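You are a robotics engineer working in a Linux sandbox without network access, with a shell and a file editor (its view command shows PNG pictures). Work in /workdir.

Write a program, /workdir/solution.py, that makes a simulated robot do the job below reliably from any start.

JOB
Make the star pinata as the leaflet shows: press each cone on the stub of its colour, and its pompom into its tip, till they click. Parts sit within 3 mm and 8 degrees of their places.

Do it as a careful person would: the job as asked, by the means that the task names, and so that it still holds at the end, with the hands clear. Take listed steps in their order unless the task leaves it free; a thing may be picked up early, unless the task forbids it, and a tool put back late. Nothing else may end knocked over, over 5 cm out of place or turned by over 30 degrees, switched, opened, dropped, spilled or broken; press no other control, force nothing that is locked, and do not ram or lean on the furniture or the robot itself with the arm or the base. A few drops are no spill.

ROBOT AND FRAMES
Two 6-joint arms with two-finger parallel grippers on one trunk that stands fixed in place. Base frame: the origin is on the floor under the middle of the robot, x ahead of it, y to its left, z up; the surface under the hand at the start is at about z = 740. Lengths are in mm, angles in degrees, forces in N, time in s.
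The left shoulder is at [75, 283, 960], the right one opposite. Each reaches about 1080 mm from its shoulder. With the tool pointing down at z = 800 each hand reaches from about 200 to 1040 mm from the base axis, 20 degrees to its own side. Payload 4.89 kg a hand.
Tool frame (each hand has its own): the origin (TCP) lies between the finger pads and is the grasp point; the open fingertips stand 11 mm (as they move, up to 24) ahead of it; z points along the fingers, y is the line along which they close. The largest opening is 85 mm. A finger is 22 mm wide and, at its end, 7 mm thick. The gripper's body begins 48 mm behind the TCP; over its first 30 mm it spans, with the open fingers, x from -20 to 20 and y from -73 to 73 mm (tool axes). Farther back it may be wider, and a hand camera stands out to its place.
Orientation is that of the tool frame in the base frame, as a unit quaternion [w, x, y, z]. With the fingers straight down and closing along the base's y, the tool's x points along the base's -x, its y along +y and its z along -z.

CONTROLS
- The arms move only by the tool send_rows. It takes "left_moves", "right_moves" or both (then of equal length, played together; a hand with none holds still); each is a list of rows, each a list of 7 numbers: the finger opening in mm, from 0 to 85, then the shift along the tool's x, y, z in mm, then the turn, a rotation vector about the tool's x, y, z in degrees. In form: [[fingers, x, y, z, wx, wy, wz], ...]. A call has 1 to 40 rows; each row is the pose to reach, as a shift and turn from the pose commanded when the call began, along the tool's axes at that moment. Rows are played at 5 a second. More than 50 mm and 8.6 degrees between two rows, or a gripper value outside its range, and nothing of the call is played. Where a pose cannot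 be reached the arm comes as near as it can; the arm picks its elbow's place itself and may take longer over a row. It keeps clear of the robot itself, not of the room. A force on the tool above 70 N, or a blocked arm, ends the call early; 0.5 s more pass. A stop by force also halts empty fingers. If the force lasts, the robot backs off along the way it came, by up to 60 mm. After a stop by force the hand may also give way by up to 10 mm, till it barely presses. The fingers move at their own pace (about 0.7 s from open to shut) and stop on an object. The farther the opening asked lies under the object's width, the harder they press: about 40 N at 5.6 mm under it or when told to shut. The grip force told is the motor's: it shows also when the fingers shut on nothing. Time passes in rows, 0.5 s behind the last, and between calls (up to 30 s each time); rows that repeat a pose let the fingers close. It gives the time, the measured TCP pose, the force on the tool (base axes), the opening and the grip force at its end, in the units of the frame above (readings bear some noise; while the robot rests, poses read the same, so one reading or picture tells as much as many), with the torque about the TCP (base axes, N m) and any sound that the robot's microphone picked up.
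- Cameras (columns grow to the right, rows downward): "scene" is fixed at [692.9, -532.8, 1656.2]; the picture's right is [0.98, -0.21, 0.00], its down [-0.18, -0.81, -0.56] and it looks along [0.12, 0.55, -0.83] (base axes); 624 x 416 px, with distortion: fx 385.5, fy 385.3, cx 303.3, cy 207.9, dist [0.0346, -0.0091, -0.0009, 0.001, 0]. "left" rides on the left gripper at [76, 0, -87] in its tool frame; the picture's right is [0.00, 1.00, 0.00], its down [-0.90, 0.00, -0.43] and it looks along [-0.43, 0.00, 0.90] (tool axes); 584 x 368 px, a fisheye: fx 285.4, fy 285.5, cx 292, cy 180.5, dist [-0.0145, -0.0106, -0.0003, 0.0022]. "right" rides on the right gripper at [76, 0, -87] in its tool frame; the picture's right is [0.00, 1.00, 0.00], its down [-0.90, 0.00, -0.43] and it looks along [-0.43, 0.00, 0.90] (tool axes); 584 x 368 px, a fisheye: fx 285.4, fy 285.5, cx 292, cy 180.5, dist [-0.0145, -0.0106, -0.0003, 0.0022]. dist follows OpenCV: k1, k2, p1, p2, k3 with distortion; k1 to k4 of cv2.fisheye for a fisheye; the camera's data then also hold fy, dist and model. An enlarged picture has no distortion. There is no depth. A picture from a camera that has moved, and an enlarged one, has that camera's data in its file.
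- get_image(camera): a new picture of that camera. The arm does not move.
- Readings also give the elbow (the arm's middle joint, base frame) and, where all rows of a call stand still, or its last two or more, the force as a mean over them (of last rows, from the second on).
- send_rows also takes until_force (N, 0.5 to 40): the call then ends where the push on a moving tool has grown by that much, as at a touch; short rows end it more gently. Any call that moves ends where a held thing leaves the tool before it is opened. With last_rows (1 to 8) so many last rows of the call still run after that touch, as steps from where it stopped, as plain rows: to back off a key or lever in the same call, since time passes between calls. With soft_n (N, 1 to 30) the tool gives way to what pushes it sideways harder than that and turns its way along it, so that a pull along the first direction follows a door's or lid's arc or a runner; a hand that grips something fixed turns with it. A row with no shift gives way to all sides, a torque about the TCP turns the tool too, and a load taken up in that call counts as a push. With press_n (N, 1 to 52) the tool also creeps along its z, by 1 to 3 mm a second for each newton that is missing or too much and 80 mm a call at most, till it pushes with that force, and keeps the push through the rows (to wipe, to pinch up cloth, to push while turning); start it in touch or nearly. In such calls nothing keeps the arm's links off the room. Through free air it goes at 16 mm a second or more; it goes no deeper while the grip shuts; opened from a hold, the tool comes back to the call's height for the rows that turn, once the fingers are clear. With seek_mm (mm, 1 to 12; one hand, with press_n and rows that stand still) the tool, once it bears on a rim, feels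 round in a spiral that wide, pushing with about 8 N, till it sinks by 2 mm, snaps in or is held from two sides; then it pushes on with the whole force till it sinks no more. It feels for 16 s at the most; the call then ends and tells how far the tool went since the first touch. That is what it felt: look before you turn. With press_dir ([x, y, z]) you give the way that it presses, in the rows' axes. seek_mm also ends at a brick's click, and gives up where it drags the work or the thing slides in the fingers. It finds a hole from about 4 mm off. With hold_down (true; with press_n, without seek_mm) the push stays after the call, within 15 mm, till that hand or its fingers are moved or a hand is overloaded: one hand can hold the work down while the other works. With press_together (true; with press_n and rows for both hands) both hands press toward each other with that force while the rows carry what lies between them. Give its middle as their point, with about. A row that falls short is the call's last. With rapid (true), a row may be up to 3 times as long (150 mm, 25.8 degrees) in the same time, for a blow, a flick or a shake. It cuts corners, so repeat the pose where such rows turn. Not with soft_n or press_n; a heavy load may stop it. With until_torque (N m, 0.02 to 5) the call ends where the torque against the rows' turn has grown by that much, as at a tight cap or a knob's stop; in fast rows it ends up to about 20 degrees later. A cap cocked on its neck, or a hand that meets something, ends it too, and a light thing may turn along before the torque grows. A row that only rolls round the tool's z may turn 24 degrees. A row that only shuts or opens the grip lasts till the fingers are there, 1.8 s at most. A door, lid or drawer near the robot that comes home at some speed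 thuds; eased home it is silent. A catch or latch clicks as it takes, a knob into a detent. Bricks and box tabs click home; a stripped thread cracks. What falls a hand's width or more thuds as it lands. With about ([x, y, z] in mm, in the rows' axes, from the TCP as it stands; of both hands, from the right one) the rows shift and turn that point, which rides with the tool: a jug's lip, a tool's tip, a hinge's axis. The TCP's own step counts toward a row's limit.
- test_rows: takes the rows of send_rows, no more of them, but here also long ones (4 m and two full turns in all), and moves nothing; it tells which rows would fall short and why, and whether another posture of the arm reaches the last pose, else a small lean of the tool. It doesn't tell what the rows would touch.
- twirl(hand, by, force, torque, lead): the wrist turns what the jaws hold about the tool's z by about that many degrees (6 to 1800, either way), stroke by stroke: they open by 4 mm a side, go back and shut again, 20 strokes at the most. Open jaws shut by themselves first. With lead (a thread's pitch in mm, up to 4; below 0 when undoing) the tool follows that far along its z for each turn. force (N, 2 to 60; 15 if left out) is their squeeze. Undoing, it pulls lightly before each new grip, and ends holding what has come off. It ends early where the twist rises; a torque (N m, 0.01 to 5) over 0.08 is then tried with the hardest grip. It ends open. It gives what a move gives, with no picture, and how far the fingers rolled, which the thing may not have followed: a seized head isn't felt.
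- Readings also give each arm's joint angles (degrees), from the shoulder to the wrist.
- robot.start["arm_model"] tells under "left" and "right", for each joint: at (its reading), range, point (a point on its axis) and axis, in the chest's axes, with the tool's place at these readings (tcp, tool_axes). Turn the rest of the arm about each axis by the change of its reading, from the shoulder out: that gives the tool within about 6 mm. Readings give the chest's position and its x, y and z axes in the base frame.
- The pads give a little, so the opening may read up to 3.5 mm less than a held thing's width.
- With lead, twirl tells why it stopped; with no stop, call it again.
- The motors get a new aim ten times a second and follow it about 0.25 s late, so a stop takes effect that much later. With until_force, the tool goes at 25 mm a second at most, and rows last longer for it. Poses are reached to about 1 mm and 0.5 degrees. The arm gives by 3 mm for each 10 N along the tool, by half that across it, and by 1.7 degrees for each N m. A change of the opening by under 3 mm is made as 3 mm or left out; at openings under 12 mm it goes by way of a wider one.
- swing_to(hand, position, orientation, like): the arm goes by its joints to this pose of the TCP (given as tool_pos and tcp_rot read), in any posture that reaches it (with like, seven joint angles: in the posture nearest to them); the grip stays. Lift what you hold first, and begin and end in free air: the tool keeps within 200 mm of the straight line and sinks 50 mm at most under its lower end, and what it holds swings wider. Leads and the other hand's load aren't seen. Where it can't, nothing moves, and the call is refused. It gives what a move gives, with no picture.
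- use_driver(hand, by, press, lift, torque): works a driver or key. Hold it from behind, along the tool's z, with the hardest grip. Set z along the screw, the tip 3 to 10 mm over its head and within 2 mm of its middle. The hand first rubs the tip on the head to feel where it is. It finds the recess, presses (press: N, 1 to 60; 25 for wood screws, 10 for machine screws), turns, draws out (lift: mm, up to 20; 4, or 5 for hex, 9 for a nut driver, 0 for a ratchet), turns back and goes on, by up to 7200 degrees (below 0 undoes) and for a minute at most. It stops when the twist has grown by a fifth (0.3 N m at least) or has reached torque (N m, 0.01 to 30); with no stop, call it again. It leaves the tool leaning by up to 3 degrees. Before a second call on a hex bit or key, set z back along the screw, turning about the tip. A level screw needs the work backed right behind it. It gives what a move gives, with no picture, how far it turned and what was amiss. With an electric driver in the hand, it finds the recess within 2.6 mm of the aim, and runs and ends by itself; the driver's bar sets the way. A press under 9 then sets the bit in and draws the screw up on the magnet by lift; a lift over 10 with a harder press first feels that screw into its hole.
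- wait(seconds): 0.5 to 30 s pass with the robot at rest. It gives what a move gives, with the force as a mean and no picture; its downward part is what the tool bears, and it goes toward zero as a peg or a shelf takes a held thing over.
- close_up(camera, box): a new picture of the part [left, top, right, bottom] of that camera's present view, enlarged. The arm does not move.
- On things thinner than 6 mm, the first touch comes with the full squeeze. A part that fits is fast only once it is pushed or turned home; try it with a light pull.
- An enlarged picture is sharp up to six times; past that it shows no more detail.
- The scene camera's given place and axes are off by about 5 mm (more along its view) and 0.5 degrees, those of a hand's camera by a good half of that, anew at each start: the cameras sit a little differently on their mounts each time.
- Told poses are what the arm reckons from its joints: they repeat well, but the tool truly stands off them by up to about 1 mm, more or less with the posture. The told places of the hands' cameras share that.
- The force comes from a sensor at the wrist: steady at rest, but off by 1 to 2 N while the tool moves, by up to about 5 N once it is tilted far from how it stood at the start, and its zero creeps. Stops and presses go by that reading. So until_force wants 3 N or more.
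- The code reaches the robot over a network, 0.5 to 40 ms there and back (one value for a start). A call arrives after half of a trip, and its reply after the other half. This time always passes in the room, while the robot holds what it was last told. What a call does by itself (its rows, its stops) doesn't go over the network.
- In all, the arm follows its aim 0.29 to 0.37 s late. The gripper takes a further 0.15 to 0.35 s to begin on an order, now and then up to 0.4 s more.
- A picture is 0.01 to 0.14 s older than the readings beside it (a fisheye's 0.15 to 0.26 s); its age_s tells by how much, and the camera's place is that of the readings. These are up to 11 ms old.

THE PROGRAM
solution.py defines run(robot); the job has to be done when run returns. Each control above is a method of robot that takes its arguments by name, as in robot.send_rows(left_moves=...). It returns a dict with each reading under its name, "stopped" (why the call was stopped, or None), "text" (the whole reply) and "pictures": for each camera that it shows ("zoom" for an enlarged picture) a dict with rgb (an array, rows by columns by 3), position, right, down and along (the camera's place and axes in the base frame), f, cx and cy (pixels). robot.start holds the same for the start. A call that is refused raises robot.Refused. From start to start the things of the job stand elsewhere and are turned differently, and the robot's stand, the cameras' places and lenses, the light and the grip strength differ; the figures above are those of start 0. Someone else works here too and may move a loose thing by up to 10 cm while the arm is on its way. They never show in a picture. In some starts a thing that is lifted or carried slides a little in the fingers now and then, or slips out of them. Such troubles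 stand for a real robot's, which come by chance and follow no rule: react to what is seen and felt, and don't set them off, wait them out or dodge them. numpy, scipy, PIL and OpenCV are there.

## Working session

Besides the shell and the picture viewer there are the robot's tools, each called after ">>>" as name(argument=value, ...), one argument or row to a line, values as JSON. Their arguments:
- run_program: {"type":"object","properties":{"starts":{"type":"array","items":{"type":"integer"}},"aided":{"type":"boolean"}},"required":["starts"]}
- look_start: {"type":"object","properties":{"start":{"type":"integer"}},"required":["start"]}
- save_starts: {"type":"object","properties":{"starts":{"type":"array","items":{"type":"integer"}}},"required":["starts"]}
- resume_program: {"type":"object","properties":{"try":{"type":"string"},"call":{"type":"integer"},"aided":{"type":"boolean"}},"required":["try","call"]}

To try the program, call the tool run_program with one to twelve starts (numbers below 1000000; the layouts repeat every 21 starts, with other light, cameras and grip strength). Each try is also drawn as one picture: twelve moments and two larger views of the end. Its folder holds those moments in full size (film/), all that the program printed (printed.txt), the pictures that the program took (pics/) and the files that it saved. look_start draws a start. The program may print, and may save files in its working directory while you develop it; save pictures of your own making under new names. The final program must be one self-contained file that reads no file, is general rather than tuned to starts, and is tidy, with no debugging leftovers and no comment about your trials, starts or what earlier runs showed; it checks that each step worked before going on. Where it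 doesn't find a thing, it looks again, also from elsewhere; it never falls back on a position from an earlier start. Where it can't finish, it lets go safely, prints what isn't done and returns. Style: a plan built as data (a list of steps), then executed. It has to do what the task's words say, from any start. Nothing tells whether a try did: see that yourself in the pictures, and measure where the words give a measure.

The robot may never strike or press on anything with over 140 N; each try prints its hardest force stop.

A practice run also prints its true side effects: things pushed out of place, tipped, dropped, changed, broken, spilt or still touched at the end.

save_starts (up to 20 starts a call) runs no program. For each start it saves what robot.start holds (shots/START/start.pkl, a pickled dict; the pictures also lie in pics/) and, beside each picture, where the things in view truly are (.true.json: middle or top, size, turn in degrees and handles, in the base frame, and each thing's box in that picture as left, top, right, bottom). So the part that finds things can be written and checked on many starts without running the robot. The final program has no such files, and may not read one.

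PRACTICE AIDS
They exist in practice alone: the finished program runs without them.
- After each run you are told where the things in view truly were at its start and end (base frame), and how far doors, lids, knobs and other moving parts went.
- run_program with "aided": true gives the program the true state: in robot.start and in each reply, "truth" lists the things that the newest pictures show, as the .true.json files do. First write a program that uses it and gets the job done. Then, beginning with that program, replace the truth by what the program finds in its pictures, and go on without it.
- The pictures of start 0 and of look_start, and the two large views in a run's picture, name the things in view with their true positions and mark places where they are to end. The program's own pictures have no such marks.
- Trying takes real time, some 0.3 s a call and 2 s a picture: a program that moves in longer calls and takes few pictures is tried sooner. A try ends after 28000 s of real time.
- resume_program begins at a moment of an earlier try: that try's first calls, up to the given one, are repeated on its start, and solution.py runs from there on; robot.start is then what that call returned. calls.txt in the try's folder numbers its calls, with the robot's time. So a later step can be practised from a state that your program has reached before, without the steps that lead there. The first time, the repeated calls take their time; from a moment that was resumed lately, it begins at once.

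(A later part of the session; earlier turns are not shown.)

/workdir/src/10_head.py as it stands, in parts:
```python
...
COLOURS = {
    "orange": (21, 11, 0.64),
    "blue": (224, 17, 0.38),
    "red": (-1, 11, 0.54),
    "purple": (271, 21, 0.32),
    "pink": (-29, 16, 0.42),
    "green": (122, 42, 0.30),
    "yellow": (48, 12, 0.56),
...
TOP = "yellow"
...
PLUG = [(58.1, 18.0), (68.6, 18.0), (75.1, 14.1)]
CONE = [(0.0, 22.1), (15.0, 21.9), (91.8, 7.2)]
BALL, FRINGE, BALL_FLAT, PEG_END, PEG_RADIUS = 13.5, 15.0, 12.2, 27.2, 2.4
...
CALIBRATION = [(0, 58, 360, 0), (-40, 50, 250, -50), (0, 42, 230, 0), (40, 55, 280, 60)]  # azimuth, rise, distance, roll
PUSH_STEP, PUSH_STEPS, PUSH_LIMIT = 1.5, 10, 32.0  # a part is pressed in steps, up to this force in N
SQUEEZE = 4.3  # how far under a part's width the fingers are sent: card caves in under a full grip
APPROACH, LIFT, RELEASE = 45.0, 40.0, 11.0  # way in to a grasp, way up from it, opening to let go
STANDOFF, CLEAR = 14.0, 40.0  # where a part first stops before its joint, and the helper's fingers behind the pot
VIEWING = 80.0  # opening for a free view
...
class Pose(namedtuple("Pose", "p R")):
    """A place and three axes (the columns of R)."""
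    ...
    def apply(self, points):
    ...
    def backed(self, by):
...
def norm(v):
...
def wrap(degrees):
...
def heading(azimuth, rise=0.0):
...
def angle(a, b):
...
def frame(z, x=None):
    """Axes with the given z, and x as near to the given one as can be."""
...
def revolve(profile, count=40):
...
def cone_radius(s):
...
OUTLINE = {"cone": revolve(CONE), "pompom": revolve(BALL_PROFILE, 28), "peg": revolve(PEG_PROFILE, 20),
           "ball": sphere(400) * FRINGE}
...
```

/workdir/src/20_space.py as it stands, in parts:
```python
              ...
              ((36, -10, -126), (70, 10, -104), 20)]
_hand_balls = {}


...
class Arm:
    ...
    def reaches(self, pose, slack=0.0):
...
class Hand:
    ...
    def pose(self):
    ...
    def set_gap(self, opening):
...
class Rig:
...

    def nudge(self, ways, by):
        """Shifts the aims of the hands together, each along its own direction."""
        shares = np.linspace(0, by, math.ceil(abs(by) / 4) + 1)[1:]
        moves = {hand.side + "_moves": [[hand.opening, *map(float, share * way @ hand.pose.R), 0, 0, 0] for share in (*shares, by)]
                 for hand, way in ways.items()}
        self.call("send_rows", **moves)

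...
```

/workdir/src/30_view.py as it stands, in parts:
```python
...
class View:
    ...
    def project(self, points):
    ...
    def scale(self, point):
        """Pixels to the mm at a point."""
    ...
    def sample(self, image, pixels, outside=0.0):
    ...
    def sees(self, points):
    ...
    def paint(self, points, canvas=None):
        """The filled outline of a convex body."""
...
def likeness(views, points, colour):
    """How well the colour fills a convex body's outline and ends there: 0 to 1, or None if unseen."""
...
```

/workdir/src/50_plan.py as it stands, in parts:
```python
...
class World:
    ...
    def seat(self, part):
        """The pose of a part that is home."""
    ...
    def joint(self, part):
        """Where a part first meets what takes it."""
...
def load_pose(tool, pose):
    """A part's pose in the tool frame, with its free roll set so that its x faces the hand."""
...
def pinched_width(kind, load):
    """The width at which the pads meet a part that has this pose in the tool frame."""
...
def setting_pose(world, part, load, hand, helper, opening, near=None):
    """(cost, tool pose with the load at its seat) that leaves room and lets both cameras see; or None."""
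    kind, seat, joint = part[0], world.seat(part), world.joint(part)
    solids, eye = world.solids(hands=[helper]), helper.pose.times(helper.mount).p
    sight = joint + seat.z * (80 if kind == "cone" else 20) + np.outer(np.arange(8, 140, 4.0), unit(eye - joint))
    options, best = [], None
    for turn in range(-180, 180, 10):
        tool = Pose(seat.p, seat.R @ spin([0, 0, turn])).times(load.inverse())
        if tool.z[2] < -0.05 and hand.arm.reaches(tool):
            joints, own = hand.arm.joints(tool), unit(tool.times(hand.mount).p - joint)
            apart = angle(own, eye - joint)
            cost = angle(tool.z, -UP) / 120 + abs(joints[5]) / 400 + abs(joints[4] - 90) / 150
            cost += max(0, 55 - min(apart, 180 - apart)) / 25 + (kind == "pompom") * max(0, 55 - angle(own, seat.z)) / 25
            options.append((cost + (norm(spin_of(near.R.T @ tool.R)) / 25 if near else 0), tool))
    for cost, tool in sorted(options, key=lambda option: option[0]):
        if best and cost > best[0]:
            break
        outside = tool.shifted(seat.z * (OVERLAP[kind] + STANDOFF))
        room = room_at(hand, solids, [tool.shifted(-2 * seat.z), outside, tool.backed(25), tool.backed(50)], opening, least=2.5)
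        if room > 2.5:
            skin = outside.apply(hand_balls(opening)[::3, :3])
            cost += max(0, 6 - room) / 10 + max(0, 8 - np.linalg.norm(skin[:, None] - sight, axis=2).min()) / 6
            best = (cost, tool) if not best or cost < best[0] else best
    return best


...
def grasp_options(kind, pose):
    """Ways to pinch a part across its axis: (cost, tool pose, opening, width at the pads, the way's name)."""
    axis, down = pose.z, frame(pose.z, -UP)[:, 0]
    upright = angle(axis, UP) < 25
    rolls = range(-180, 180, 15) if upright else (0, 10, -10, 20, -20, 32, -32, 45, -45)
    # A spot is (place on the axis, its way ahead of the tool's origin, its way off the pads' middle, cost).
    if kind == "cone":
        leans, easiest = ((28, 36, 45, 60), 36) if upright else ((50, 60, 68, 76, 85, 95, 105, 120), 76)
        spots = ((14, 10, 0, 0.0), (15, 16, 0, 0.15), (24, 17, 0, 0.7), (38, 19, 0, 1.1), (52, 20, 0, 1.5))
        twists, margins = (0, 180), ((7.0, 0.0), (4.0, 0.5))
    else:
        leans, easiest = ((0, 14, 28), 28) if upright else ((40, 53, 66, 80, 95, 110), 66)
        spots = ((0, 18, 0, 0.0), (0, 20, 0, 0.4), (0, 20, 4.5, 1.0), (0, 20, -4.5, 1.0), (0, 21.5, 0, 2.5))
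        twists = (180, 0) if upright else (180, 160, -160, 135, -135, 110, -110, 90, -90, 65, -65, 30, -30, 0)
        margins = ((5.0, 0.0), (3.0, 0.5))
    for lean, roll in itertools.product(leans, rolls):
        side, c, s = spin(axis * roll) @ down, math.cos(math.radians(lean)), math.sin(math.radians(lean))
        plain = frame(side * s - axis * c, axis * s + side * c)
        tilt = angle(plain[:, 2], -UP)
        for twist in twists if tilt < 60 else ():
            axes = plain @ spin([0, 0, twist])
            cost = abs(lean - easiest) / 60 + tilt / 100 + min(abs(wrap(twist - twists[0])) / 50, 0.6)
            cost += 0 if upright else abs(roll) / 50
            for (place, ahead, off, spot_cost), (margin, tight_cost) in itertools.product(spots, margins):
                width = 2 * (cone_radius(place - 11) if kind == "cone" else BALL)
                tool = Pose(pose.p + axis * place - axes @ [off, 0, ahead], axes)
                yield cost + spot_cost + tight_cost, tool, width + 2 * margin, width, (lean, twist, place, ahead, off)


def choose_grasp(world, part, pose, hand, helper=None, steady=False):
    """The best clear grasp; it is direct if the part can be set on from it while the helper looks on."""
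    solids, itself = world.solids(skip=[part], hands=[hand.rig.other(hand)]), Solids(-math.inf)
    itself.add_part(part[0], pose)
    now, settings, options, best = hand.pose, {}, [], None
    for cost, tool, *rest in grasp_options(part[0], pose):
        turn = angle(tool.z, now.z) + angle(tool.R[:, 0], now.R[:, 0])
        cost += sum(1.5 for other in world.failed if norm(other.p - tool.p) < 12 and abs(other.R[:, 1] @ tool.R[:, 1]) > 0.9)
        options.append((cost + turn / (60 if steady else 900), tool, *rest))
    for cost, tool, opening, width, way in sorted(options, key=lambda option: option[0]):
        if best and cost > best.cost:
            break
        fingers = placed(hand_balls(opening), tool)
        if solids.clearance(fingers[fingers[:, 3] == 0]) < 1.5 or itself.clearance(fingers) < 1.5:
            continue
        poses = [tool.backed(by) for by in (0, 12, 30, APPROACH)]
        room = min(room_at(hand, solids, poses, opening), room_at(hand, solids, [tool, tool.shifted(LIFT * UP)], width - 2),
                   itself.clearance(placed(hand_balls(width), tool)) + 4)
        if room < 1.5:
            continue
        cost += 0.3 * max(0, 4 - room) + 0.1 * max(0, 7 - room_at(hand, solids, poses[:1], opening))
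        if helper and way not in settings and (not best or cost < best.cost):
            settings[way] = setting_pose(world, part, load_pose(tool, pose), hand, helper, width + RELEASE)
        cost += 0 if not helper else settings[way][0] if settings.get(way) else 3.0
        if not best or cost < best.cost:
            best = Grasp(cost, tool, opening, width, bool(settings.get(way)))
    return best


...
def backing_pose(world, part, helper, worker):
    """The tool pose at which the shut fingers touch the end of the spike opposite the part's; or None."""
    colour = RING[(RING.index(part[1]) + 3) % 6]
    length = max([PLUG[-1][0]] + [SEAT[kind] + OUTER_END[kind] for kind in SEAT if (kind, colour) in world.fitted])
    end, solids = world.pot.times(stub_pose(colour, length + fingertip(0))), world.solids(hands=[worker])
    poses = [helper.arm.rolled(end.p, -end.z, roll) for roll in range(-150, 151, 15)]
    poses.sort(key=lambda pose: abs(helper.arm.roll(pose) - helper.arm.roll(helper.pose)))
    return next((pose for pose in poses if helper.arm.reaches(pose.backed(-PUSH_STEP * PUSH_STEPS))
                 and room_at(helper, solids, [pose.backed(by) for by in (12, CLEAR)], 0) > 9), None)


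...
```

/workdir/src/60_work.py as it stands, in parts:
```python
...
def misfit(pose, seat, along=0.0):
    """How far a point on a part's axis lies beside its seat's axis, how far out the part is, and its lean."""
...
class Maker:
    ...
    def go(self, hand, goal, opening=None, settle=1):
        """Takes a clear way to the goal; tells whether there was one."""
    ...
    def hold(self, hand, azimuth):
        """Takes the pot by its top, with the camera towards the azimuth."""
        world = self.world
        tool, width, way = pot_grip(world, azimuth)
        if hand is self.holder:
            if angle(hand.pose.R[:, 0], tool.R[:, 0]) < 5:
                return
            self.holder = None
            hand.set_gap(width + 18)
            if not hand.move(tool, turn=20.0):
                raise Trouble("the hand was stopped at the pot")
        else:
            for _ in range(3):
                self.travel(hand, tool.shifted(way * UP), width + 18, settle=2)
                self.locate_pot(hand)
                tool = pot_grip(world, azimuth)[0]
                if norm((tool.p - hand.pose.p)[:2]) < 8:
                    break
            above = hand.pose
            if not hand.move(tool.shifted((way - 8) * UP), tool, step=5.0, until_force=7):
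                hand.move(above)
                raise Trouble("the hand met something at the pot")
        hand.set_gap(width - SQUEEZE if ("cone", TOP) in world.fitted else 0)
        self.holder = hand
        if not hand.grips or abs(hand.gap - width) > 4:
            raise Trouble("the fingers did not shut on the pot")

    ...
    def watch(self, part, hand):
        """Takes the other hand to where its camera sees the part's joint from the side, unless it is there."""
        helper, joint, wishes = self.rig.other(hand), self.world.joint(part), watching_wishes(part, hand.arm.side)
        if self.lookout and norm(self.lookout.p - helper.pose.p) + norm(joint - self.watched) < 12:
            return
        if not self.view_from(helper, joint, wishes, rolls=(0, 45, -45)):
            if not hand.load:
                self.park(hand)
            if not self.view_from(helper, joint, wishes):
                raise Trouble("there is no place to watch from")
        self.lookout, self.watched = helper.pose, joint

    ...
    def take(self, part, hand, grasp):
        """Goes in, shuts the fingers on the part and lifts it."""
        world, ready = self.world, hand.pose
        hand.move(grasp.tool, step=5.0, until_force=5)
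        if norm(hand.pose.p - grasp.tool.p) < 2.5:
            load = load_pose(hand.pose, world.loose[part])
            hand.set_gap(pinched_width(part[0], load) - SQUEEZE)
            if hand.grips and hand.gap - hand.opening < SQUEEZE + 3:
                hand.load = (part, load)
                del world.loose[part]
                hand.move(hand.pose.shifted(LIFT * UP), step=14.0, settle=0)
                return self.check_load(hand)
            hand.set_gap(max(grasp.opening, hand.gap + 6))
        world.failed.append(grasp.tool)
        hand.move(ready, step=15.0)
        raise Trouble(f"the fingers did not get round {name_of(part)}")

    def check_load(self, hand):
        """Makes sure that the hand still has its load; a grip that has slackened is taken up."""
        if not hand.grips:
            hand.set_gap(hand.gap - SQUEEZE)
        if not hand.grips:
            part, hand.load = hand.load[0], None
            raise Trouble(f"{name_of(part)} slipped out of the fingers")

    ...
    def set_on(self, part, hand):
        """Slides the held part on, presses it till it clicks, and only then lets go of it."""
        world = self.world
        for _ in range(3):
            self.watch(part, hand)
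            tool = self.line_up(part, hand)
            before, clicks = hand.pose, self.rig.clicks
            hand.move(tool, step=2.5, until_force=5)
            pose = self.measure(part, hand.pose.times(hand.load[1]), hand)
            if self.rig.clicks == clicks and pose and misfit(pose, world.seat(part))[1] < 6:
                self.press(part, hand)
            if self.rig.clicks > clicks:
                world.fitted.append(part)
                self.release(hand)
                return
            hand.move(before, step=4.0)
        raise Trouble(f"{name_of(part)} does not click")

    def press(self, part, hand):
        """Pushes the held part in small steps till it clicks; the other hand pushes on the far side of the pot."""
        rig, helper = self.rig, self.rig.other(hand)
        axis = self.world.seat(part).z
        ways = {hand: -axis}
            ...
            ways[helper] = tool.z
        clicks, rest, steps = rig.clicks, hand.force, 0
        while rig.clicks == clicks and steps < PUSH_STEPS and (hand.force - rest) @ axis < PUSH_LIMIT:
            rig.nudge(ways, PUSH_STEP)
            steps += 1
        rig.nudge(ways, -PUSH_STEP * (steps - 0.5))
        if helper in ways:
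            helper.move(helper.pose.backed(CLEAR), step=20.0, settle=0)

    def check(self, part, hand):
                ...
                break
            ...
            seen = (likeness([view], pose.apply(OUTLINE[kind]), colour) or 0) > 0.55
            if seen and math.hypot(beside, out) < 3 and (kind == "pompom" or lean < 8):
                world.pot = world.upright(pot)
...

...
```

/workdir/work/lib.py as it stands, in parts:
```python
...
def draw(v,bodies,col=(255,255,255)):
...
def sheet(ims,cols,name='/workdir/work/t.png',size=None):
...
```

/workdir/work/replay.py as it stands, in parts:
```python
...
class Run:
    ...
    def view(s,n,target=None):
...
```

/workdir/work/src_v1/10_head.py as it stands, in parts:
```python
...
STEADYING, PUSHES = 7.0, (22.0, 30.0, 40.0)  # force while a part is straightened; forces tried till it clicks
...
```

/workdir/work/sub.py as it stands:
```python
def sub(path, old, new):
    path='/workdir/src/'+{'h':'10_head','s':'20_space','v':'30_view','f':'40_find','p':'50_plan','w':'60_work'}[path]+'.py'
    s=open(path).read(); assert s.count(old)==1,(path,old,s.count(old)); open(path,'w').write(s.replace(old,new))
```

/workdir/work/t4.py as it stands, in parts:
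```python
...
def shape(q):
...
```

```bash
cd /workdir
python - <<'EOF'
exec(open('work/sub.py').read())
sub('h','CONE = [(0.0, 22.1), (15.0, 21.9), (91.8, 7.2)]','CONE = [(0.0, 22.4), (15.0, 22.2), (91.8, 7.15)]')
sub('h','''PUSH_STEP, PUSH_STEPS, PUSH_LIMIT = 1.5, 10, 32.0  # a part is pressed in steps, up to this force in N
SQUEEZE = 4.3  # how far under a part's width the fingers are sent: card caves in under a full grip
''','''PUSHES = (9, 16, 21, 25, 29, 33, 35, 35)  # forces in N with which a part is pressed, till it clicks
GIVE = 0.38  # how far an arm yields to each newton
SQUEEZE = {"cone": 4.3, "pompom": 10.0}  # how far under a part's width the fingers are sent: card caves in under a full grip
''')
sub('s','''    def nudge(self, ways, by):
        """Shifts the aims of the hands together, each along its own direction."""
        shares = np.linspace(0, by, math.ceil(abs(by) / 4) + 1)[1:]
        moves = {hand.side + "_moves": [[hand.opening, *map(float, share * way @ hand.pose.R), 0, 0, 0] for share in (*shares, by)]
                 for hand, way in ways.items()}
''','''    def nudge(self, shifts):
        """Shifts the aims of the hands together."""
        shares = np.linspace(0, 1, math.ceil(max(map(norm, shifts.values())) / 4 + 1e-6) + 1)[1:]
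        moves = {hand.side + "_moves": [[hand.opening, *map(float, share * shift @ hand.pose.R), 0, 0, 0] for share in (*shares, 1)]
                 for hand, shift in shifts.items()}
''')
sub('p','''        spots = ((14, 10, 0, 0.0), (15, 16, 0, 0.15), (24, 17, 0, 0.7), (38, 19, 0, 1.1), (52, 20, 0, 1.5))
''','''        spots = ((38, 12, 0, 0.0), (38, 17, 0, 0.3), (52, 17, 0, 0.7), (52, 20, 0, 1.2), (14, 14, 0, 0.2))
''')
sub('p','''            settings[way] = setting_pose(world, part, load_pose(tool, pose), hand, helper, width + RELEASE)
''','''            settings[way] = setting_pose(world, part, load_pose(tool, pose), hand, helper, width + RELEASE)
''')
sub('p','''    kind, seat, joint = part[0], world.seat(part), world.joint(part)
    solids, eye''','''    kind, seat, joint = part[0], world.seat(part), world.joint(part)
    if pinched_width(kind, load) > 2 * cone_radius(17):
        return None  # fingers on a cone's collar slide under the push; on its taper they wedge
    solids, eye''')
sub('p','''    return next((pose for pose in poses if helper.arm.reaches(pose.backed(-PUSH_STEP * PUSH_STEPS))''','''    return next((pose for pose in poses if helper.arm.reaches(pose.backed(-GIVE * max(PUSHES)))''')
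sub('w','''        hand.set_gap(width - SQUEEZE if ("cone", TOP) in world.fitted else 0)''','''        hand.set_gap(width - SQUEEZE["cone"] if ("cone", TOP) in world.fitted else 0)''')
sub('w','''            hand.set_gap(pinched_width(part[0], load) - SQUEEZE)
            if hand.grips and hand.gap - hand.opening < SQUEEZE + 3:
''','''            width = pinched_width(part[0], load)
            hand.set_gap(width - SQUEEZE[part[0]])
            if hand.grips and abs(hand.gap - width) < 3.5:
''')
sub('w','''            hand.set_gap(hand.gap - SQUEEZE)
''','''            hand.set_gap(hand.gap - SQUEEZE["cone"])
''')
sub('w','''        clicks, rest, steps = rig.clicks, hand.force, 0
        while rig.clicks == clicks and steps < PUSH_STEPS and (hand.force - rest) @ axis < PUSH_LIMIT:
            rig.nudge(ways, PUSH_STEP)
            steps += 1
        rig.nudge(ways, -PUSH_STEP * (steps - 0.5))
''','''        clicks, start, rest = rig.clicks, hand.pose.p, {each: each.force for each in ways}

        def push_with(force, most):
            lacking = {each: force - (rest[each] - each.force) @ way for each, way in ways.items()}
            rig.nudge({each: way * min(lacking[each] * GIVE, most) for each, way in ways.items()})

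        for force in PUSHES:
            push_with(force, 3.5)
            if rig.clicks > clicks or (start - hand.pose.p) @ axis > out + 4:
                break
        push_with(0, 0)
''')
sub('w','''    def press(self, part, hand):
        """Pushes the held part in small steps till it clicks; the other hand pushes on the far side of the pot."""''','''    def press(self, part, hand, out):
        """Pushes the held part, which is so far out, till it clicks; the other hand pushes on the far side of the pot."""''')
sub('w','''            if self.rig.clicks == clicks and pose and misfit(pose, world.seat(part))[1] < 6:
                self.press(part, hand)
''','''            out = misfit(pose, world.seat(part))[1] if pose else math.inf
            if self.rig.clicks == clicks and out < 6:
                self.press(part, hand, out)
''')
sub('w','''        if self.lookout and norm(self.lookout.p - helper.pose.p) + norm(joint - self.watched) < 12:
            return
''','''        if self.lookout and norm(joint - self.watched) < 12:
            if norm(self.lookout.p - helper.pose.p) < 5 or self.go(helper, self.lookout, VIEWING, settle=2):
                return
''')
sub('w','''            if seen and math.hypot(beside, out) < 3 and''','''            if seen and math.hypot(beside, out) < 4 and''')
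EOF
python work/t10.py 0 1 2 3 2>&1 | grep -v pom | cut -c1-150
```

```text
== start 0 [779.  22.] leaflet True
  station [750.  20. 830.]
   con ora [850. 295. 774.] 101 cost 0.9 direct lean 76 flip +1.0 tilt 25 open 54 route 1 set 0.3 turn 10 route 1 back route 3 j [  0.  50.  74. 104. 
   con blu [711. 428. 774.] 101 cost 1.0 direct lean 76 flip +1.0 tilt 25 open 54 route 1 set 0.3 turn 10 route 1 back route 3 j [  0.  50.  74. 104. 
   con gre [647. 504. 762.] 86 cost 0.8 direct lean 85 flip +1.0 tilt 1 open 54 route 1 set 0.4 turn 10 route 1 back route 3 j [  0.  50.  74. 104.  2
   con red [880. 481. 749.] 0 cost 1.4 direct lean 28 flip +0.5 tilt 28 open 54 route 2 set 0.8 turn -30 route 1 back route 2 j [-5. 48. 71. 90. 29.  
   con pur [911. 388. 774.] 101 cost 0.9 direct lean 76 flip +1.0 tilt 25 open 54 route 1 set 0.3 turn 10 route 1 back route 2 j [-5. 48. 71. 90. 29. 
   con pin [785. 425. 774.] 101 cost 1.0 direct lean 76 flip +1.0 tilt 25 open 54 route 1 set 0.3 turn 10 route 1 back route 2 j [-5. 48. 71. 90. 29. 
   con yel [717. 261. 761.] 83 cost 1.3 direct lean 76 flip +1.0 tilt 7 open 54 route 1 set 1.1 turn 80 route 2 1.0s
  station [740.  90. 830.]
== start 1 [791.  21.] leaflet True
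  station [750.  10. 830.]
   con ora [731. 239. 774.] 101 cost 1.4 direct lean 85 flip +1.0 tilt 16 open 54 route 1 set 0.4 turn 10 route 1 back route 3 j [ -1.  50.  74. 103. 
   con blu [781. 309. 774.] 101 cost 3.1 direct lean 85 flip +1.0 tilt 19 open 42 route 1 set 0.4 turn 10 route 1 back route 3 j [ -1.  50.  74. 103. 
   con gre [698. 426. 774.] 101 cost 1.0 direct lean 76 flip +1.0 tilt 25 open 54 route 1 set 0.3 turn 10 route 1 back route 3 j [ -1.  50.  74. 103. 
   con red [881. 439. 777.] 109 cost 0.8 direct lean 76 flip +1.0 tilt 33 open 54 route 1 set 0.3 turn 10 route 2 back route 2 j [-6. 48. 71. 89. 29. 
   con pur [888. 322. 774.] 101 cost 1.0 direct lean 76 flip +1.0 tilt 25 open 54 route 1 set 0.3 turn 10 route 1 back route 2 j [-6. 48. 71. 89. 29. 
   con pin [852. 389. 774.] 101 cost 1.0 direct lean 76 flip +1.0 tilt 25 open 54 route 1 set 0.3 turn 10 route 1 back route 2 j [-6. 48. 71. 89. 29. 
   con yel [675. 338. 765.] 101 cost 1.7 direct lean 76 flip +1.0 tilt 25 open 54 route 1 set 1.1 turn 80 route 2 1.3s
  station [750.  60. 830.]
== start 2 [795.  81.] leaflet False
  station [750. -50. 830.]
   con ora [939. 148. 765.] 101 cost 1.8 direct lean 76 flip +1.0 tilt 27 open 54 route 1 set 0.3 turn 10 route 2 back route 3 j [-5. 49. 74. 94. 29. 
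   con blu [751. 393. 774.] 101 cost 3.6 SHIFT lean 76 flip +1.0 tilt 25 open 59 route 1 landing (array([730.4 , 526.61, 765.64]), 101) 2.1s
   con gre [729. 422. 779.] 111 cost 1.0 direct lean 76 flip +1.0 tilt 35 open 54 route 1 set 0.3 turn 10 route 1 back route 3 j [-5. 49. 74. 94. 29. 
   con red [979. 537. 764.] 100 cost 0.9 direct lean 76 flip +1.0 tilt 24 open 54 route 1 set 0.3 turn 10 route 1 back route 2 j [-10.  48.  69.  81. 
   con pur [814. 348. 774.] 101 cost 2.2 direct lean 85 flip -1.0 tilt 16 open 48 route 1 set 0.6 turn 10 route 1 back route 2 j [-10.  48.  69.  81. 
   con pin [804. 503. 761.] 83 cost 0.4 direct lean 76 flip +1.0 tilt 7 open 54 route 1 set 0.3 turn 10 route 1 back route 2 j [-10.  48.  69.  81.  3
   con yel [871. 219. 764.] 100 cost 1.9 direct lean 68 flip +0.9 tilt 32 open 54 route 1 set 1.1 turn 80 route 3 1.6s
  station [750.  50. 830.]
== start 3 [859.  84.] leaflet False
  station [750. -20. 830.]
   con ora [850. 274. 749.] 0 cost 1.4 direct lean 28 flip +0.5 tilt 28 open 54 route 2 set 0.8 turn -30 route 1 back route 2 j [-3. 49. 75. 98. 28. -
   con blu [774. 350. 749.] 0 cost 1.3 direct lean 28 flip +0.5 tilt 28 open 54 route 2 set 0.8 turn -30 route 2 back route 2 j [-3. 49. 75. 98. 28.  
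   con gre [765. 425. 779.] 110 cost 0.8 direct lean 76 flip +1.0 tilt 34 open 54 route 1 set 0.3 turn 10 route 2 back route 3 j [-3. 49. 75. 98. 28. 
   con red [955. 451. 777.] 109 cost 1.0 direct lean 76 flip +1.0 tilt 34 open 54 route 1 set 0.3 turn 10 route 1 back route 2 j [-8. 48. 70. 85. 31. 
   con pur [953. 324. 774.] 101 cost 0.9 direct lean 76 flip +1.0 tilt 25 open 54 route 1 set 0.3 turn 10 route 1 back route 2 j [-8. 48. 70. 85. 31. 
   con pin [826. 467. 774.] 101 cost 0.9 direct lean 76 flip +1.0 tilt 25 open 54 route 1 set 0.3 turn 10 route 1 back route 2 j [-8. 48. 70. 85. 31. 
   con yel [770. 269. 779.] 111 cost 3.4 direct lean 85 flip -1.0 tilt 28 open 54 route 1 set 1.0 turn 150 route 2 2.4s
  station [750.  40. 830.]
```

```bash
cd /workdir; ./build.sh dev runs/024_start0/state_05.pkl "range(5,13)" 1
```

```text
2114 solution.py
resume at call 103
```

>>> resume_program(
  try="024_start0",
  call=103,
  aided=true,
)

```text
start 0: the program ran to its end; ended at 301 s after 53 calls; force stops 0; side effects: none; picture: runs/027_start0/film.png
truly, at the start (base frame, mm): papered pinata pot middle [779.0, 22.0, 812.0], turned -39.0 degrees; yellow cone middle [700.0, 303.0, 767.0], turned -158.0 degrees; red cone middle [880.0, 481.0, 795.0], turned -92.0 degrees; blue cone middle [721.0, 384.0, 765.0], turned 13.0 degrees; orange cone middle [809.0, 313.0, 765.0], turned -113.0 degrees; green cone middle [692.0, 510.0, 765.0], turned 97.0 degrees; pink cone middle [787.0, 380.0, 765.0], turned 2.0 degrees; purple cone middle [870.0, 407.0, 765.0], turned -115.0 degrees; yellow pompom middle [735.0, -210.0, 768.0], turned -90.0 degrees; red pompom middle [800.0, -145.0, 768.0], turned -90.0 degrees; blue pompom middle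 [865.0, -145.0, 768.0], turned -90.0 degrees; orange pompom middle [683.0, -166.0, 749.0], turned 69.0 degrees; green pompom middle [758.0, -338.0, 750.0], turned -19.0 degrees; pink pompom middle [670.0, -310.0, 750.0], turned -125.0 degrees; purple pompom middle [911.0, -279.0, 749.0], turned 60.0 degrees; pompom board middle [800.0, -210.0, 751.0], turned -90.0 degrees
truly, at the end (base frame, mm): papered pinata pot middle [753.0, 19.0, 812.0], turned 99.0 degrees; yellow cone middle [700.0, 303.0, 767.0], turned -158.0 degrees; red cone middle [880.0, 481.0, 795.0], turned -92.0 degrees; blue cone middle [665.0, 53.0, 874.0], turned -108.0 degrees; orange cone middle [679.0, -40.0, 874.0], turned -38.0 degrees; green cone middle [767.0, -74.0, 874.0], turned 14.0 degrees; pink cone middle [787.0, 380.0, 765.0], turned 1.0 degrees; purple cone middle [870.0, 407.0, 765.0], turned -115.0 degrees; yellow pompom middle [735.0, -210.0, 768.0], turned -90.0 degrees; red pompom middle [800.0, -145.0, 768.0], turned -90.0 degrees; blue pompom middle [865.0, -145.0, 768.0], turned -90.0 degrees; orange pompom middle [683.0, -166.0, 749.0], turned 69.0 degrees; green pompom middle [758.0, -338.0, 750.0], turned -19.0 degrees; pink pompom middle [670.0, -310.0, 750.0], turned -125.0 degrees; purple pompom middle [911.0, -279.0, 749.0], turned 60.0 degrees; cone board middle [802.0, 407.0, 744.0], turned -92.0 degrees
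5
check (cone, green) left
  #140 close_up left
  = fit_joint (1.41, -0.20, 0.36) pot moved [-0.9 -1.1  0.1]
    like (0.78)
==== step 6 ('fit', 'cone', 'red') after call 140
present (cone, red) left
  #141 t267 L 15 rows  -> [ 499.7  399.5 1100.5] F[0.6 0.1 0.2] gap 52.8/0 of 52.5
  hold right 90.15
    #142 t272 R 21 rows  -> [752.1  18.7 953.7] F[0.7 0.4 0.6] gap 54.0/0 of 54.0
    #143 close_up right
    = pot_likeness 0.89 (0.0s)
    = locate_pot [752.6  19.9 831.1] yaw -79.6 [truth #143 [753.  19. 812.] tilt 0 yaw -80.0] (0.1s)
    #144 t275 R 10 rows {'until_force': 7} -> [752.5  20.2 914.7] F[0.4 0.  1. ] gap 54.0/0 of 54.0
    #145 t277 R 2 rows  -> [752.6  20.2 914.8] F[0.5 0.2 1. ] gap 35.7/40 of 0.0
  #146 t280 R 13 rows  -> [752.3  19.8 914.8] F[ 0.6 -0.4  1.1] gap 35.7/39 of 0.0
  #147 t284 R 15 rows  -> [753.   17.8 914.8] F[-0.5  0.2  0.5] gap 35.7/39 of 0.0
  #148 close_up right
  = pot_likeness 0.92 (0.0s)
  = locate_pot [752.8  18.8 831.1] yaw 99.0 [truth #148 [753.  19. 812.] tilt 0 yaw 99.0] (0.1s)
  #149 t285 R 2 rows  -> [753.   17.8 914.8] F[0.6 0.5 0.4] gap 54.0/0 of 54.0
  #150 t286 R 2 rows  -> [753.1  18.6 954.2] F[ 0.3 -0.2  0.7] gap 54.0/0 of 54.0
  watch (cone, red) left
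    #151 t290 R 14 rows  -> [644.   88.5 987.7] F[ 0.7 -0.1 -0.6] gap 80.1/0 of 80.0
fetch (cone, red) left
  #152 t294 L 14 rows  -> [839.  478.7 936. ] F[-0.2 -0.3 -1.2] gap 80.7/0 of 80.0
  #153 close_up left
  = locate 1/1 views red cone mid [880.1 481.  795.7] az 3 tilt 1 [truth #153 [880. 481. 795.] tilt 0 yaw -92.0] like (0.85) (0.2s)
  = choose_grasp Grasp(cost 1.4 <[881.6 487.9 797.5] z az -103.5 tilt 143.7 x az -101.2> open 54 direct True) load <[-22.3   0.   42.7] z az -0.0 tilt 144.0 x az 180.0> (2.3s)
  #154 t301 L 19 rows  -> [887.8 514.2 834. ] F[0.3 0.8 2.1] gap 53.7/0 of 53.7
  #155 close_up left
  = locate 0/1 views red cone mid [880.1 481.  795.7] az 3 tilt 1 [truth #155 [880. 481. 795.] tilt 0 yaw -92.0] like (0.42) (0.1s)
  = locate 0/2 views red cone mid [880.1 481.  795.7] az 3 tilt 1 [truth #155 [880. 481. 795.] tilt 0 yaw -92.0] like (0.85, 0.42) (0.2s)
  #156 close_up left
  = locate 0/1 views red cone mid [880.1 481.  795.7] az 3 tilt 1 [truth #156 [880. 481. 795.] tilt 0 yaw -92.0] like (0.43) (0.1s)
fit cone red: the red cone is not where it was
LEFT [('fit', 'cone', 'red'), ('fit', 'cone', 'purple'), ('fit', 'cone', 'pink'), ('fit', 'cone', 'yellow'), ('station', 'pompom'), ('fit', 'pompom', 'orange'), ('fit', 'pompom', 'blue')]
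```

```bash
cd /workdir; cut -c1-230 runs/027_start0/printed.txt | sed -n 12,60p; cat > work/v.py <<'EOF'
# v.py run colour n n n ... : pictures with mask of a colour
exec(open('/workdir/work/replay.py').read())
R=Run(sys.argv[1]); c=sys.argv[2]; ims=[];ms=[]
for n in map(int,sys.argv[3:]):
    v=R.view(n); im=draw(v,[]); ims.append(im); m=im.copy(); m[v.mask[c]>0]=(255,255,255); ms.append(m)
sheet(ims+ms,len(ims),size=min(560,1500//len(ims)))
EOF
python work/v.py 027_start0 red 153 155 156
```

```text
  #110 close_up right
  = pot_likeness 0.94 (0.0s)
  = locate_pot [751.9  20.7 831.1] yaw -79.3 [truth #110 [752.  20. 812.] tilt 0 yaw -80.0] (0.1s)
  #111 t205 R 2 rows  -> [752.3  20.5 914.1] F[0.5 0.  0.5] gap 54.3/0 of 54.0
  #112 t206 R 2 rows  -> [752.2  20.2 953.2] F[-0.1  0.1  0.7] gap 54.3/0 of 54.0
  watch (cone, green) left
    #113 t210 R 18 rows  -> [644.1  87.7 988.3] F[ 0.6  0.4 -0.5] gap 80.4/0 of 80.0
fetch (cone, green) left
  #114 t213 L 11 rows  -> [684.6 524.1 908.5] F[0.  0.2 0.3] gap 80.1/0 of 80.0
  #115 close_up left
  = locate 1/1 views green cone mid [693.1 511.  765.8] az 7 tilt 88 [truth #115 [692. 510. 765.] tilt 86 yaw 97.0] like (0.78) (0.1s)
  = choose_grasp Grasp(cost 0.8 <[685.9 510.2 777.5] z az -172.9 tilt 177.0 x az 7.1> open 54 direct True) load <[-37.9  -0.   15.3] z az -0.0 tilt 95.0 x az 180.0> (0.2s)
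  #116 t219 L 23 rows  -> [687.5 512.  836.6] F[-0.4  0.4  0.4] gap 54.0/0 of 53.7
  #117 t221 L 7 rows  -> [687.9 511.3 822.4] F[0.3 0.5 0.7] gap 54.0/0 of 53.7
  #118 close_up left
  = locate 2/2 views green cone mid [692.  511.  766.9] az 7 tilt 85 [truth #118 [692. 510. 765.] tilt 86 yaw 97.0] like (0.78, 0.81) (0.2s)
  = choose_grasp Grasp(cost 0.7 <[686.  510.3 778. ] z az -173.0 tilt 171.0 x az 7.0> open 54 direct True) load <[-36.9   0.   21.2] z az -0.0 tilt 104.0 x az 180.0> (0.1s)
  #119 t223 L 1 rows  -> [693.2 511.  822.1] F[-0.7  0.8  0.5] gap 54.0/0 of 53.7
  take (cone, green) left Grasp(cost 0.7 <[686.  510.3 778. ] z az -173.0 tilt 171.0 x az 7.0> open 54 direct True)
    #120 t225 L 10 rows {'until_force': 5} -> [686.1 510.2 778.5] F[-0.1  0.5  1. ] gap 54.0/0 of 53.7
    #121 t228 L 2 rows  -> [686.2 510.1 778.5] F[-0.2  0.7  1. ] gap 39.6/16 of 35.6
    #122 t229 L 5 rows  -> [685.9 510.2 818.5] F[-0.1  0.9  0.5] gap 39.6/17 of 35.6
set_on (cone, green) left
  watch (cone, green) left
  #123 t235 L 23 rows  -> [711.5 299.7 862.2] F[-0.9  1.1  0.2] gap 39.6/16 of 35.6
  #124 t240 L 19 rows  -> [733.1 131.8 897.1] F[-0.5  0.2 -0.1] gap 40.5/24 of 35.6
  #125 close_up left
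  #126 close_up right
    like (0.77, 0.69)
  = measure in seat frame [-0.4 -1.2 32.1] lean 0.9 moved [ 0.1 -0.1  0.4] 1.3 | green cone mid [729.  141.  887.9] az 101 tilt 66 [truth #126 [729. 141. 887.] tilt 66 yaw -164.0] | pot [753.1  19.7 831.3] yaw -79.5 [truth #126 [7
  #127 t241 L 2 rows  -> [734.8 130.4 897. ] F[-0.7  0.8  0. ] gap 40.5/23 of 35.6
  #128 t245 L 14 rows {'until_force': 5} -> [739.5 104.1 885. ] F[-0.9  3.5  2.1] gap 40.5/24 of 35.6
  #129 close_up left
  #130 close_up right
    like (0.78, 0.63)
  = measure in seat frame [ 0.4 -0.1  1.1] lean 1.3 moved [ 0.3 -0.4  0.9] 0.4 | green cone mid [735.6 113.3 876.6] az 100 tilt 65 [truth #130 [735. 114. 875.] tilt 65 yaw -164.0] | pot [753.6  20.3 831.1] yaw -78.9 [truth #130 [7
  press (cone, green) left 1.09
    #131 t252 R 27 rows  -> [772.2 -76.2 876.1] F[2.4 0.  0.8] gap 0.0/31 of 0.0
    #132 t253 R 6 rows {'until_force': 3} -> [770.4 -68.5 872.2] F[2.5 0.  0.9] gap 0.0/31 of 0.0
    #133 t254 L 2 rows  -> [740.2 103.4 884.5] F[-2.9  9.5  5.8] gap 40.5/24 of 35.6
    #133 t254 R 2 rows  -> [770.4 -68.3 872.2] F[ 2.5 -7.4  2.6] gap 0.0/30 of 0.0
    #134 t256 L 2 rows  -> [740.5 103.1 884.5] F[-4.9 15.8  8.2] gap 40.5/24 of 35.6
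    #134 t256 R 2 rows  -> [770.4 -68.2 872.2] F[  4.1 -14.9   6.1] gap 0.0/30 of 0.0
    #135 t257 L 2 rows  -> [740.4 102.4 884.2] F[-5.9 16.4  7. ] gap 40.5/24 of 35.6 heard: snap
    #135 t257 R 2 rows  -> [770.4 -68.2 872. ] F[  2.  -18.    8.4] gap 0.0/30 of 0.0 heard: snap
    #136 t258 L 3 rows  -> [740.2 102.6 884.1] F[-0.4  1.1 -0.1] gap 40.5/24 of 35.6
    #136 t258 R 3 rows  -> [770.5 -68.4 872. ] F[ 3.8 -2.8  2.9] gap 0.0/30 of 0.0
    #137 t260 R 5 rows  -> [ 777.2 -102.5  888.4] F[2.8 0.1 0.4] gap 0.0/31 of 0.0
  #138 t261 L 2 rows  -> [740.2 102.6 884.1] F[-0.5  0.7  0.2] gap 52.8/0 of 52.5
```

View /workdir/work/t.png

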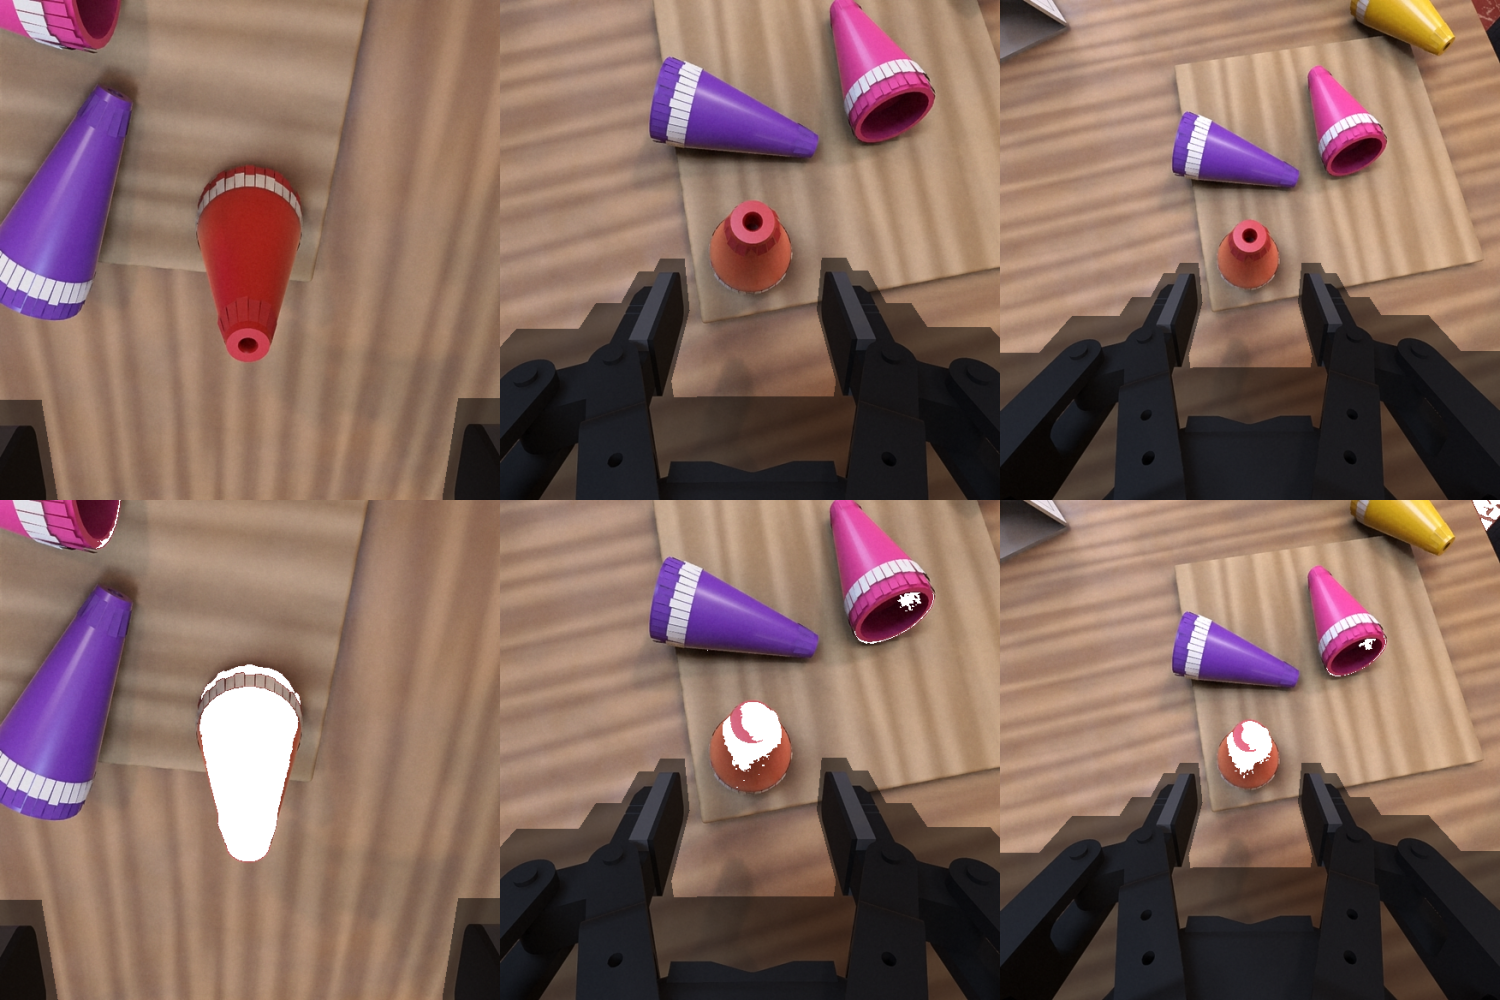

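```bash
cd /workdir; cat > work/t14.py <<'EOF'
# hue / saturation of cone pixels by the angle of incidence, over all saved starts (wide views) 
exec(open('/workdir/work/replay.py').read())
data={c:[] for c in COLOURS}
def add(v,T):
    hsv=cv2.cvtColor(cv2.GaussianBlur(v.rgb,(0,0),0.8),cv2.COLOR_RGB2HSV)
    for t in T:
        if t['name'].endswith(' cone') and t['centre'][2]<800:
            c=t['name'].split()[0]
            a=heading(t['yaw']-90,90-t['tilt']); P=Pose(np.array(t['centre'])-45.9*a,frame(a))
            if (likeness([v],P.apply(OUTLINE['cone']),c) or 0)<0.3 or v.scale(P.p)<1.2: continue
            loc=revolve([(s,cone_radius(s)) for s in range(22,76,3)],60); nr=np.c_[loc[:,:2]/np.hypot(loc[:,0],loc[:,1])[:,None]*0.982,np.full(len(loc),0.188)]@P.R.T
            w=P.apply(loc); e=v.camera.p-w; e/=np.linalg.norm(e,axis=1,keepdims=True); cs=(e*nr).sum(1)
            k=(cs>0.05)&v.sees(w)&(v.sample(cv2.erode(v.paint(P.apply(OUTLINE['cone'])),np.ones((9,9))),v.project(w))>0)
            px=v.project(w[k]).round().astype(int).clip(0,np.array(hsv.shape[1::-1])-1)
            data[c].append(np.c_[cs[k],hsv[px[:,1],px[:,0]]])
for name in sys.argv[1:]:
    R=Run(name)
    for n in sorted(R.pic): add(R.view(n),R.rep[n][2].get('truth',[]))
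for c,d in data.items():
    d=np.vstack(d); h0=COLOURS[c][0]; d[:,1]=wrap(d[:,1]-h0)+h0
    print(c,COLOURS[c])
    for lo,hi in ((0.05,0.2),(0.2,0.35),(0.35,0.6),(0.6,1)):
        k=(d[:,0]>=lo)&(d[:,0]<hi)
        if k.sum()>10: print('   ',lo,k.sum(),'hue',np.percentile(d[k,1],[5,25,50,75,95]).round(),'sat',np.percentile(d[k,2],[5,25,50,75,95]))
EOF
python work/t14.py 027_start0 024_start0 013_start0
```

```text
orange (21, 11, 0.64)
    0.35 348 hue [15. 21. 22. 23. 24.] sat [0.77 0.83 0.86 0.88 0.91]
    0.6 1440 hue [14. 20. 22. 23. 24.] sat [0.51 0.75 0.83 0.88 0.91]
blue (224, 17, 0.38)
    0.35 170 hue [224. 226. 228. 231. 235.] sat [0.49 0.59 0.67 0.77 0.79]
    0.6 551 hue [224. 224. 225. 227. 231.] sat [0.48 0.68 0.72 0.75 0.78]
red (-1, 11, 0.54)
    0.05 366 hue [ 5. 11. 12. 12. 13.] sat [0.58 0.6  0.62 0.65 0.68]
    0.2 600 hue [ 3.  9. 11. 11. 12.] sat [0.63 0.65 0.68 0.7  0.74]
    0.35 247 hue [-4.  2.  4.  5.  6.] sat [0.74 0.79 0.81 0.83 0.84]
    0.6 126 hue [-0.  3.  3.  4.  4.] sat [0.81 0.82 0.83 0.84 0.85]
purple (271, 21, 0.32)
    0.35 325 hue [269. 270. 271. 279. 289.] sat [0.47 0.57 0.65 0.67 0.69]
    0.6 2093 hue [263. 268. 270. 272. 280.] sat [0.43 0.56 0.62 0.65 0.7 ]
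pink (-29, 16, 0.42)
    0.35 964 hue [-39. -36. -34. -21. -11.] sat [0.54 0.66 0.68 0.7  0.72]
    0.6 2083 hue [-42. -34. -29. -25. -19.] sat [0.43 0.6  0.67 0.71 0.74]
green (122, 42, 0.3)
    0.2 25 hue [ 95. 122. 127. 131. 133.] sat [0.39 0.48 0.53 0.56 0.61]
    0.35 402 hue [113. 132. 136. 138. 141.] sat [0.42 0.55 0.61 0.63 0.66]
    0.6 1386 hue [119. 138. 142. 148. 161.] sat [0.35 0.51 0.58 0.63 0.66]
yellow (48, 12, 0.56)
    0.35 336 hue [34. 42. 45. 47. 47.] sat [0.6  0.77 0.82 0.85 0.93]
    0.6 600 hue [37. 43. 45. 46. 47.] sat [0.38 0.66 0.82 0.87 0.93]
```

```bash
cd /workdir; python - <<'EOF'
exec(open('work/sub.py').read())
sub('h','"green": (122, 42, 0.30),','"green": (124, 46, 0.30),')
sub('h','"red": (-1, 11, 0.54),','"red": (1, 13.5, 0.54),')
sub('p','''        twists, margins = (0, 180), ((7.0, 0.0), (4.0, 0.5))''','''        twists, margins = (180,) if upright else (0, 180), ((7.0, 0.0), (4.0, 0.5))''')
sub('p','''            cost += 0 if upright else abs(roll) / 50
''','''            cost += 0 if upright else abs(roll) / 50
            if kind == "cone":  # seen along its axis, a cone mirrors the table and loses its colour
                cost += max(0, 38 - angle(axes @ EYE, axis)) / 25
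''')
sub('s','''_hand_balls = {}
''','''EYE = np.array([76.0, 0.0, -99.0])  # the way from the pads to the hand's camera
_hand_balls = {}
''')
EOF
python work/t10.py 0 3 2>&1 | grep -v pom | cut -c1-150; ./build.sh dev runs/027_start0/state_06.pkl "range(6,13)" 2
```

```text
== start 0 [779.  22.] leaflet True
  station [750.  20. 830.]
   con ora [850. 295. 774.] 101 cost 0.9 direct lean 76 flip +1.0 tilt 25 open 54 route 1 set 0.3 turn 10 route 1 back route 3 j [  0.  50.  74. 104. 
   con blu [711. 428. 774.] 101 cost 1.0 direct lean 76 flip +1.0 tilt 25 open 54 route 1 set 0.3 turn 10 route 1 back route 3 j [  0.  50.  74. 104. 
   con gre [647. 504. 762.] 86 cost 0.8 direct lean 85 flip +1.0 tilt 1 open 54 route 1 set 0.4 turn 10 route 1 back route 3 j [  0.  50.  74. 104.  2
   con red [880. 481. 749.] 0 cost 1.4 direct lean 36 flip -0.6 tilt 36 open 54 route 1 set 0.8 turn 30 route 2 back route 2 j [-5. 48. 71. 90. 29.  0
   con pur [911. 388. 774.] 101 cost 0.9 direct lean 76 flip +1.0 tilt 25 open 54 route 1 set 0.3 turn 10 route 1 back route 2 j [-5. 48. 71. 90. 29. 
   con pin [785. 425. 774.] 101 cost 1.0 direct lean 76 flip +1.0 tilt 25 open 54 route 1 set 0.3 turn 10 route 1 back route 2 j [-5. 48. 71. 90. 29. 
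   con yel [717. 261. 761.] 83 cost 1.3 direct lean 76 flip +1.0 tilt 7 open 54 route 1 set 1.1 turn 80 route 2 0.9s
  station [740.  90. 830.]
== start 3 [859.  84.] leaflet False
  station [750. -20. 830.]
   con ora [850. 274. 749.] 0 cost 1.5 direct lean 36 flip -0.6 tilt 36 open 54 route 2 set 0.8 turn 30 route 1 back route 2 j [-3. 49. 75. 98. 28. -0
   con blu [774. 350. 749.] 0 cost 1.5 direct lean 36 flip -0.6 tilt 36 open 54 route 1 set 0.8 turn 30 route 2 back route 2 j [-3. 49. 75. 98. 28.  0
   con gre [765. 425. 779.] 110 cost 0.8 direct lean 76 flip +1.0 tilt 34 open 54 route 1 set 0.3 turn 10 route 2 back route 3 j [-3. 49. 75. 98. 28. 
   con red [955. 451. 777.] 109 cost 1.0 direct lean 76 flip +1.0 tilt 34 open 54 route 1 set 0.3 turn 10 route 1 back route 2 j [-8. 48. 70. 85. 31. 
   con pur [953. 324. 774.] 101 cost 0.9 direct lean 76 flip +1.0 tilt 25 open 54 route 1 set 0.3 turn 10 route 1 back route 2 j [-8. 48. 70. 85. 31. 
   con pin [826. 467. 774.] 101 cost 0.9 direct lean 76 flip +1.0 tilt 25 open 54 route 1 set 0.3 turn 10 route 1 back route 2 j [-8. 48. 70. 85. 31. 
   con yel [770. 269. 779.] 111 cost 3.4 direct lean 85 flip -1.0 tilt 28 open 54 route 1 set 1.0 turn 150 route 2 2.2s
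  station [750.  40. 830.]
2117 solution.pyresume at call 140
```

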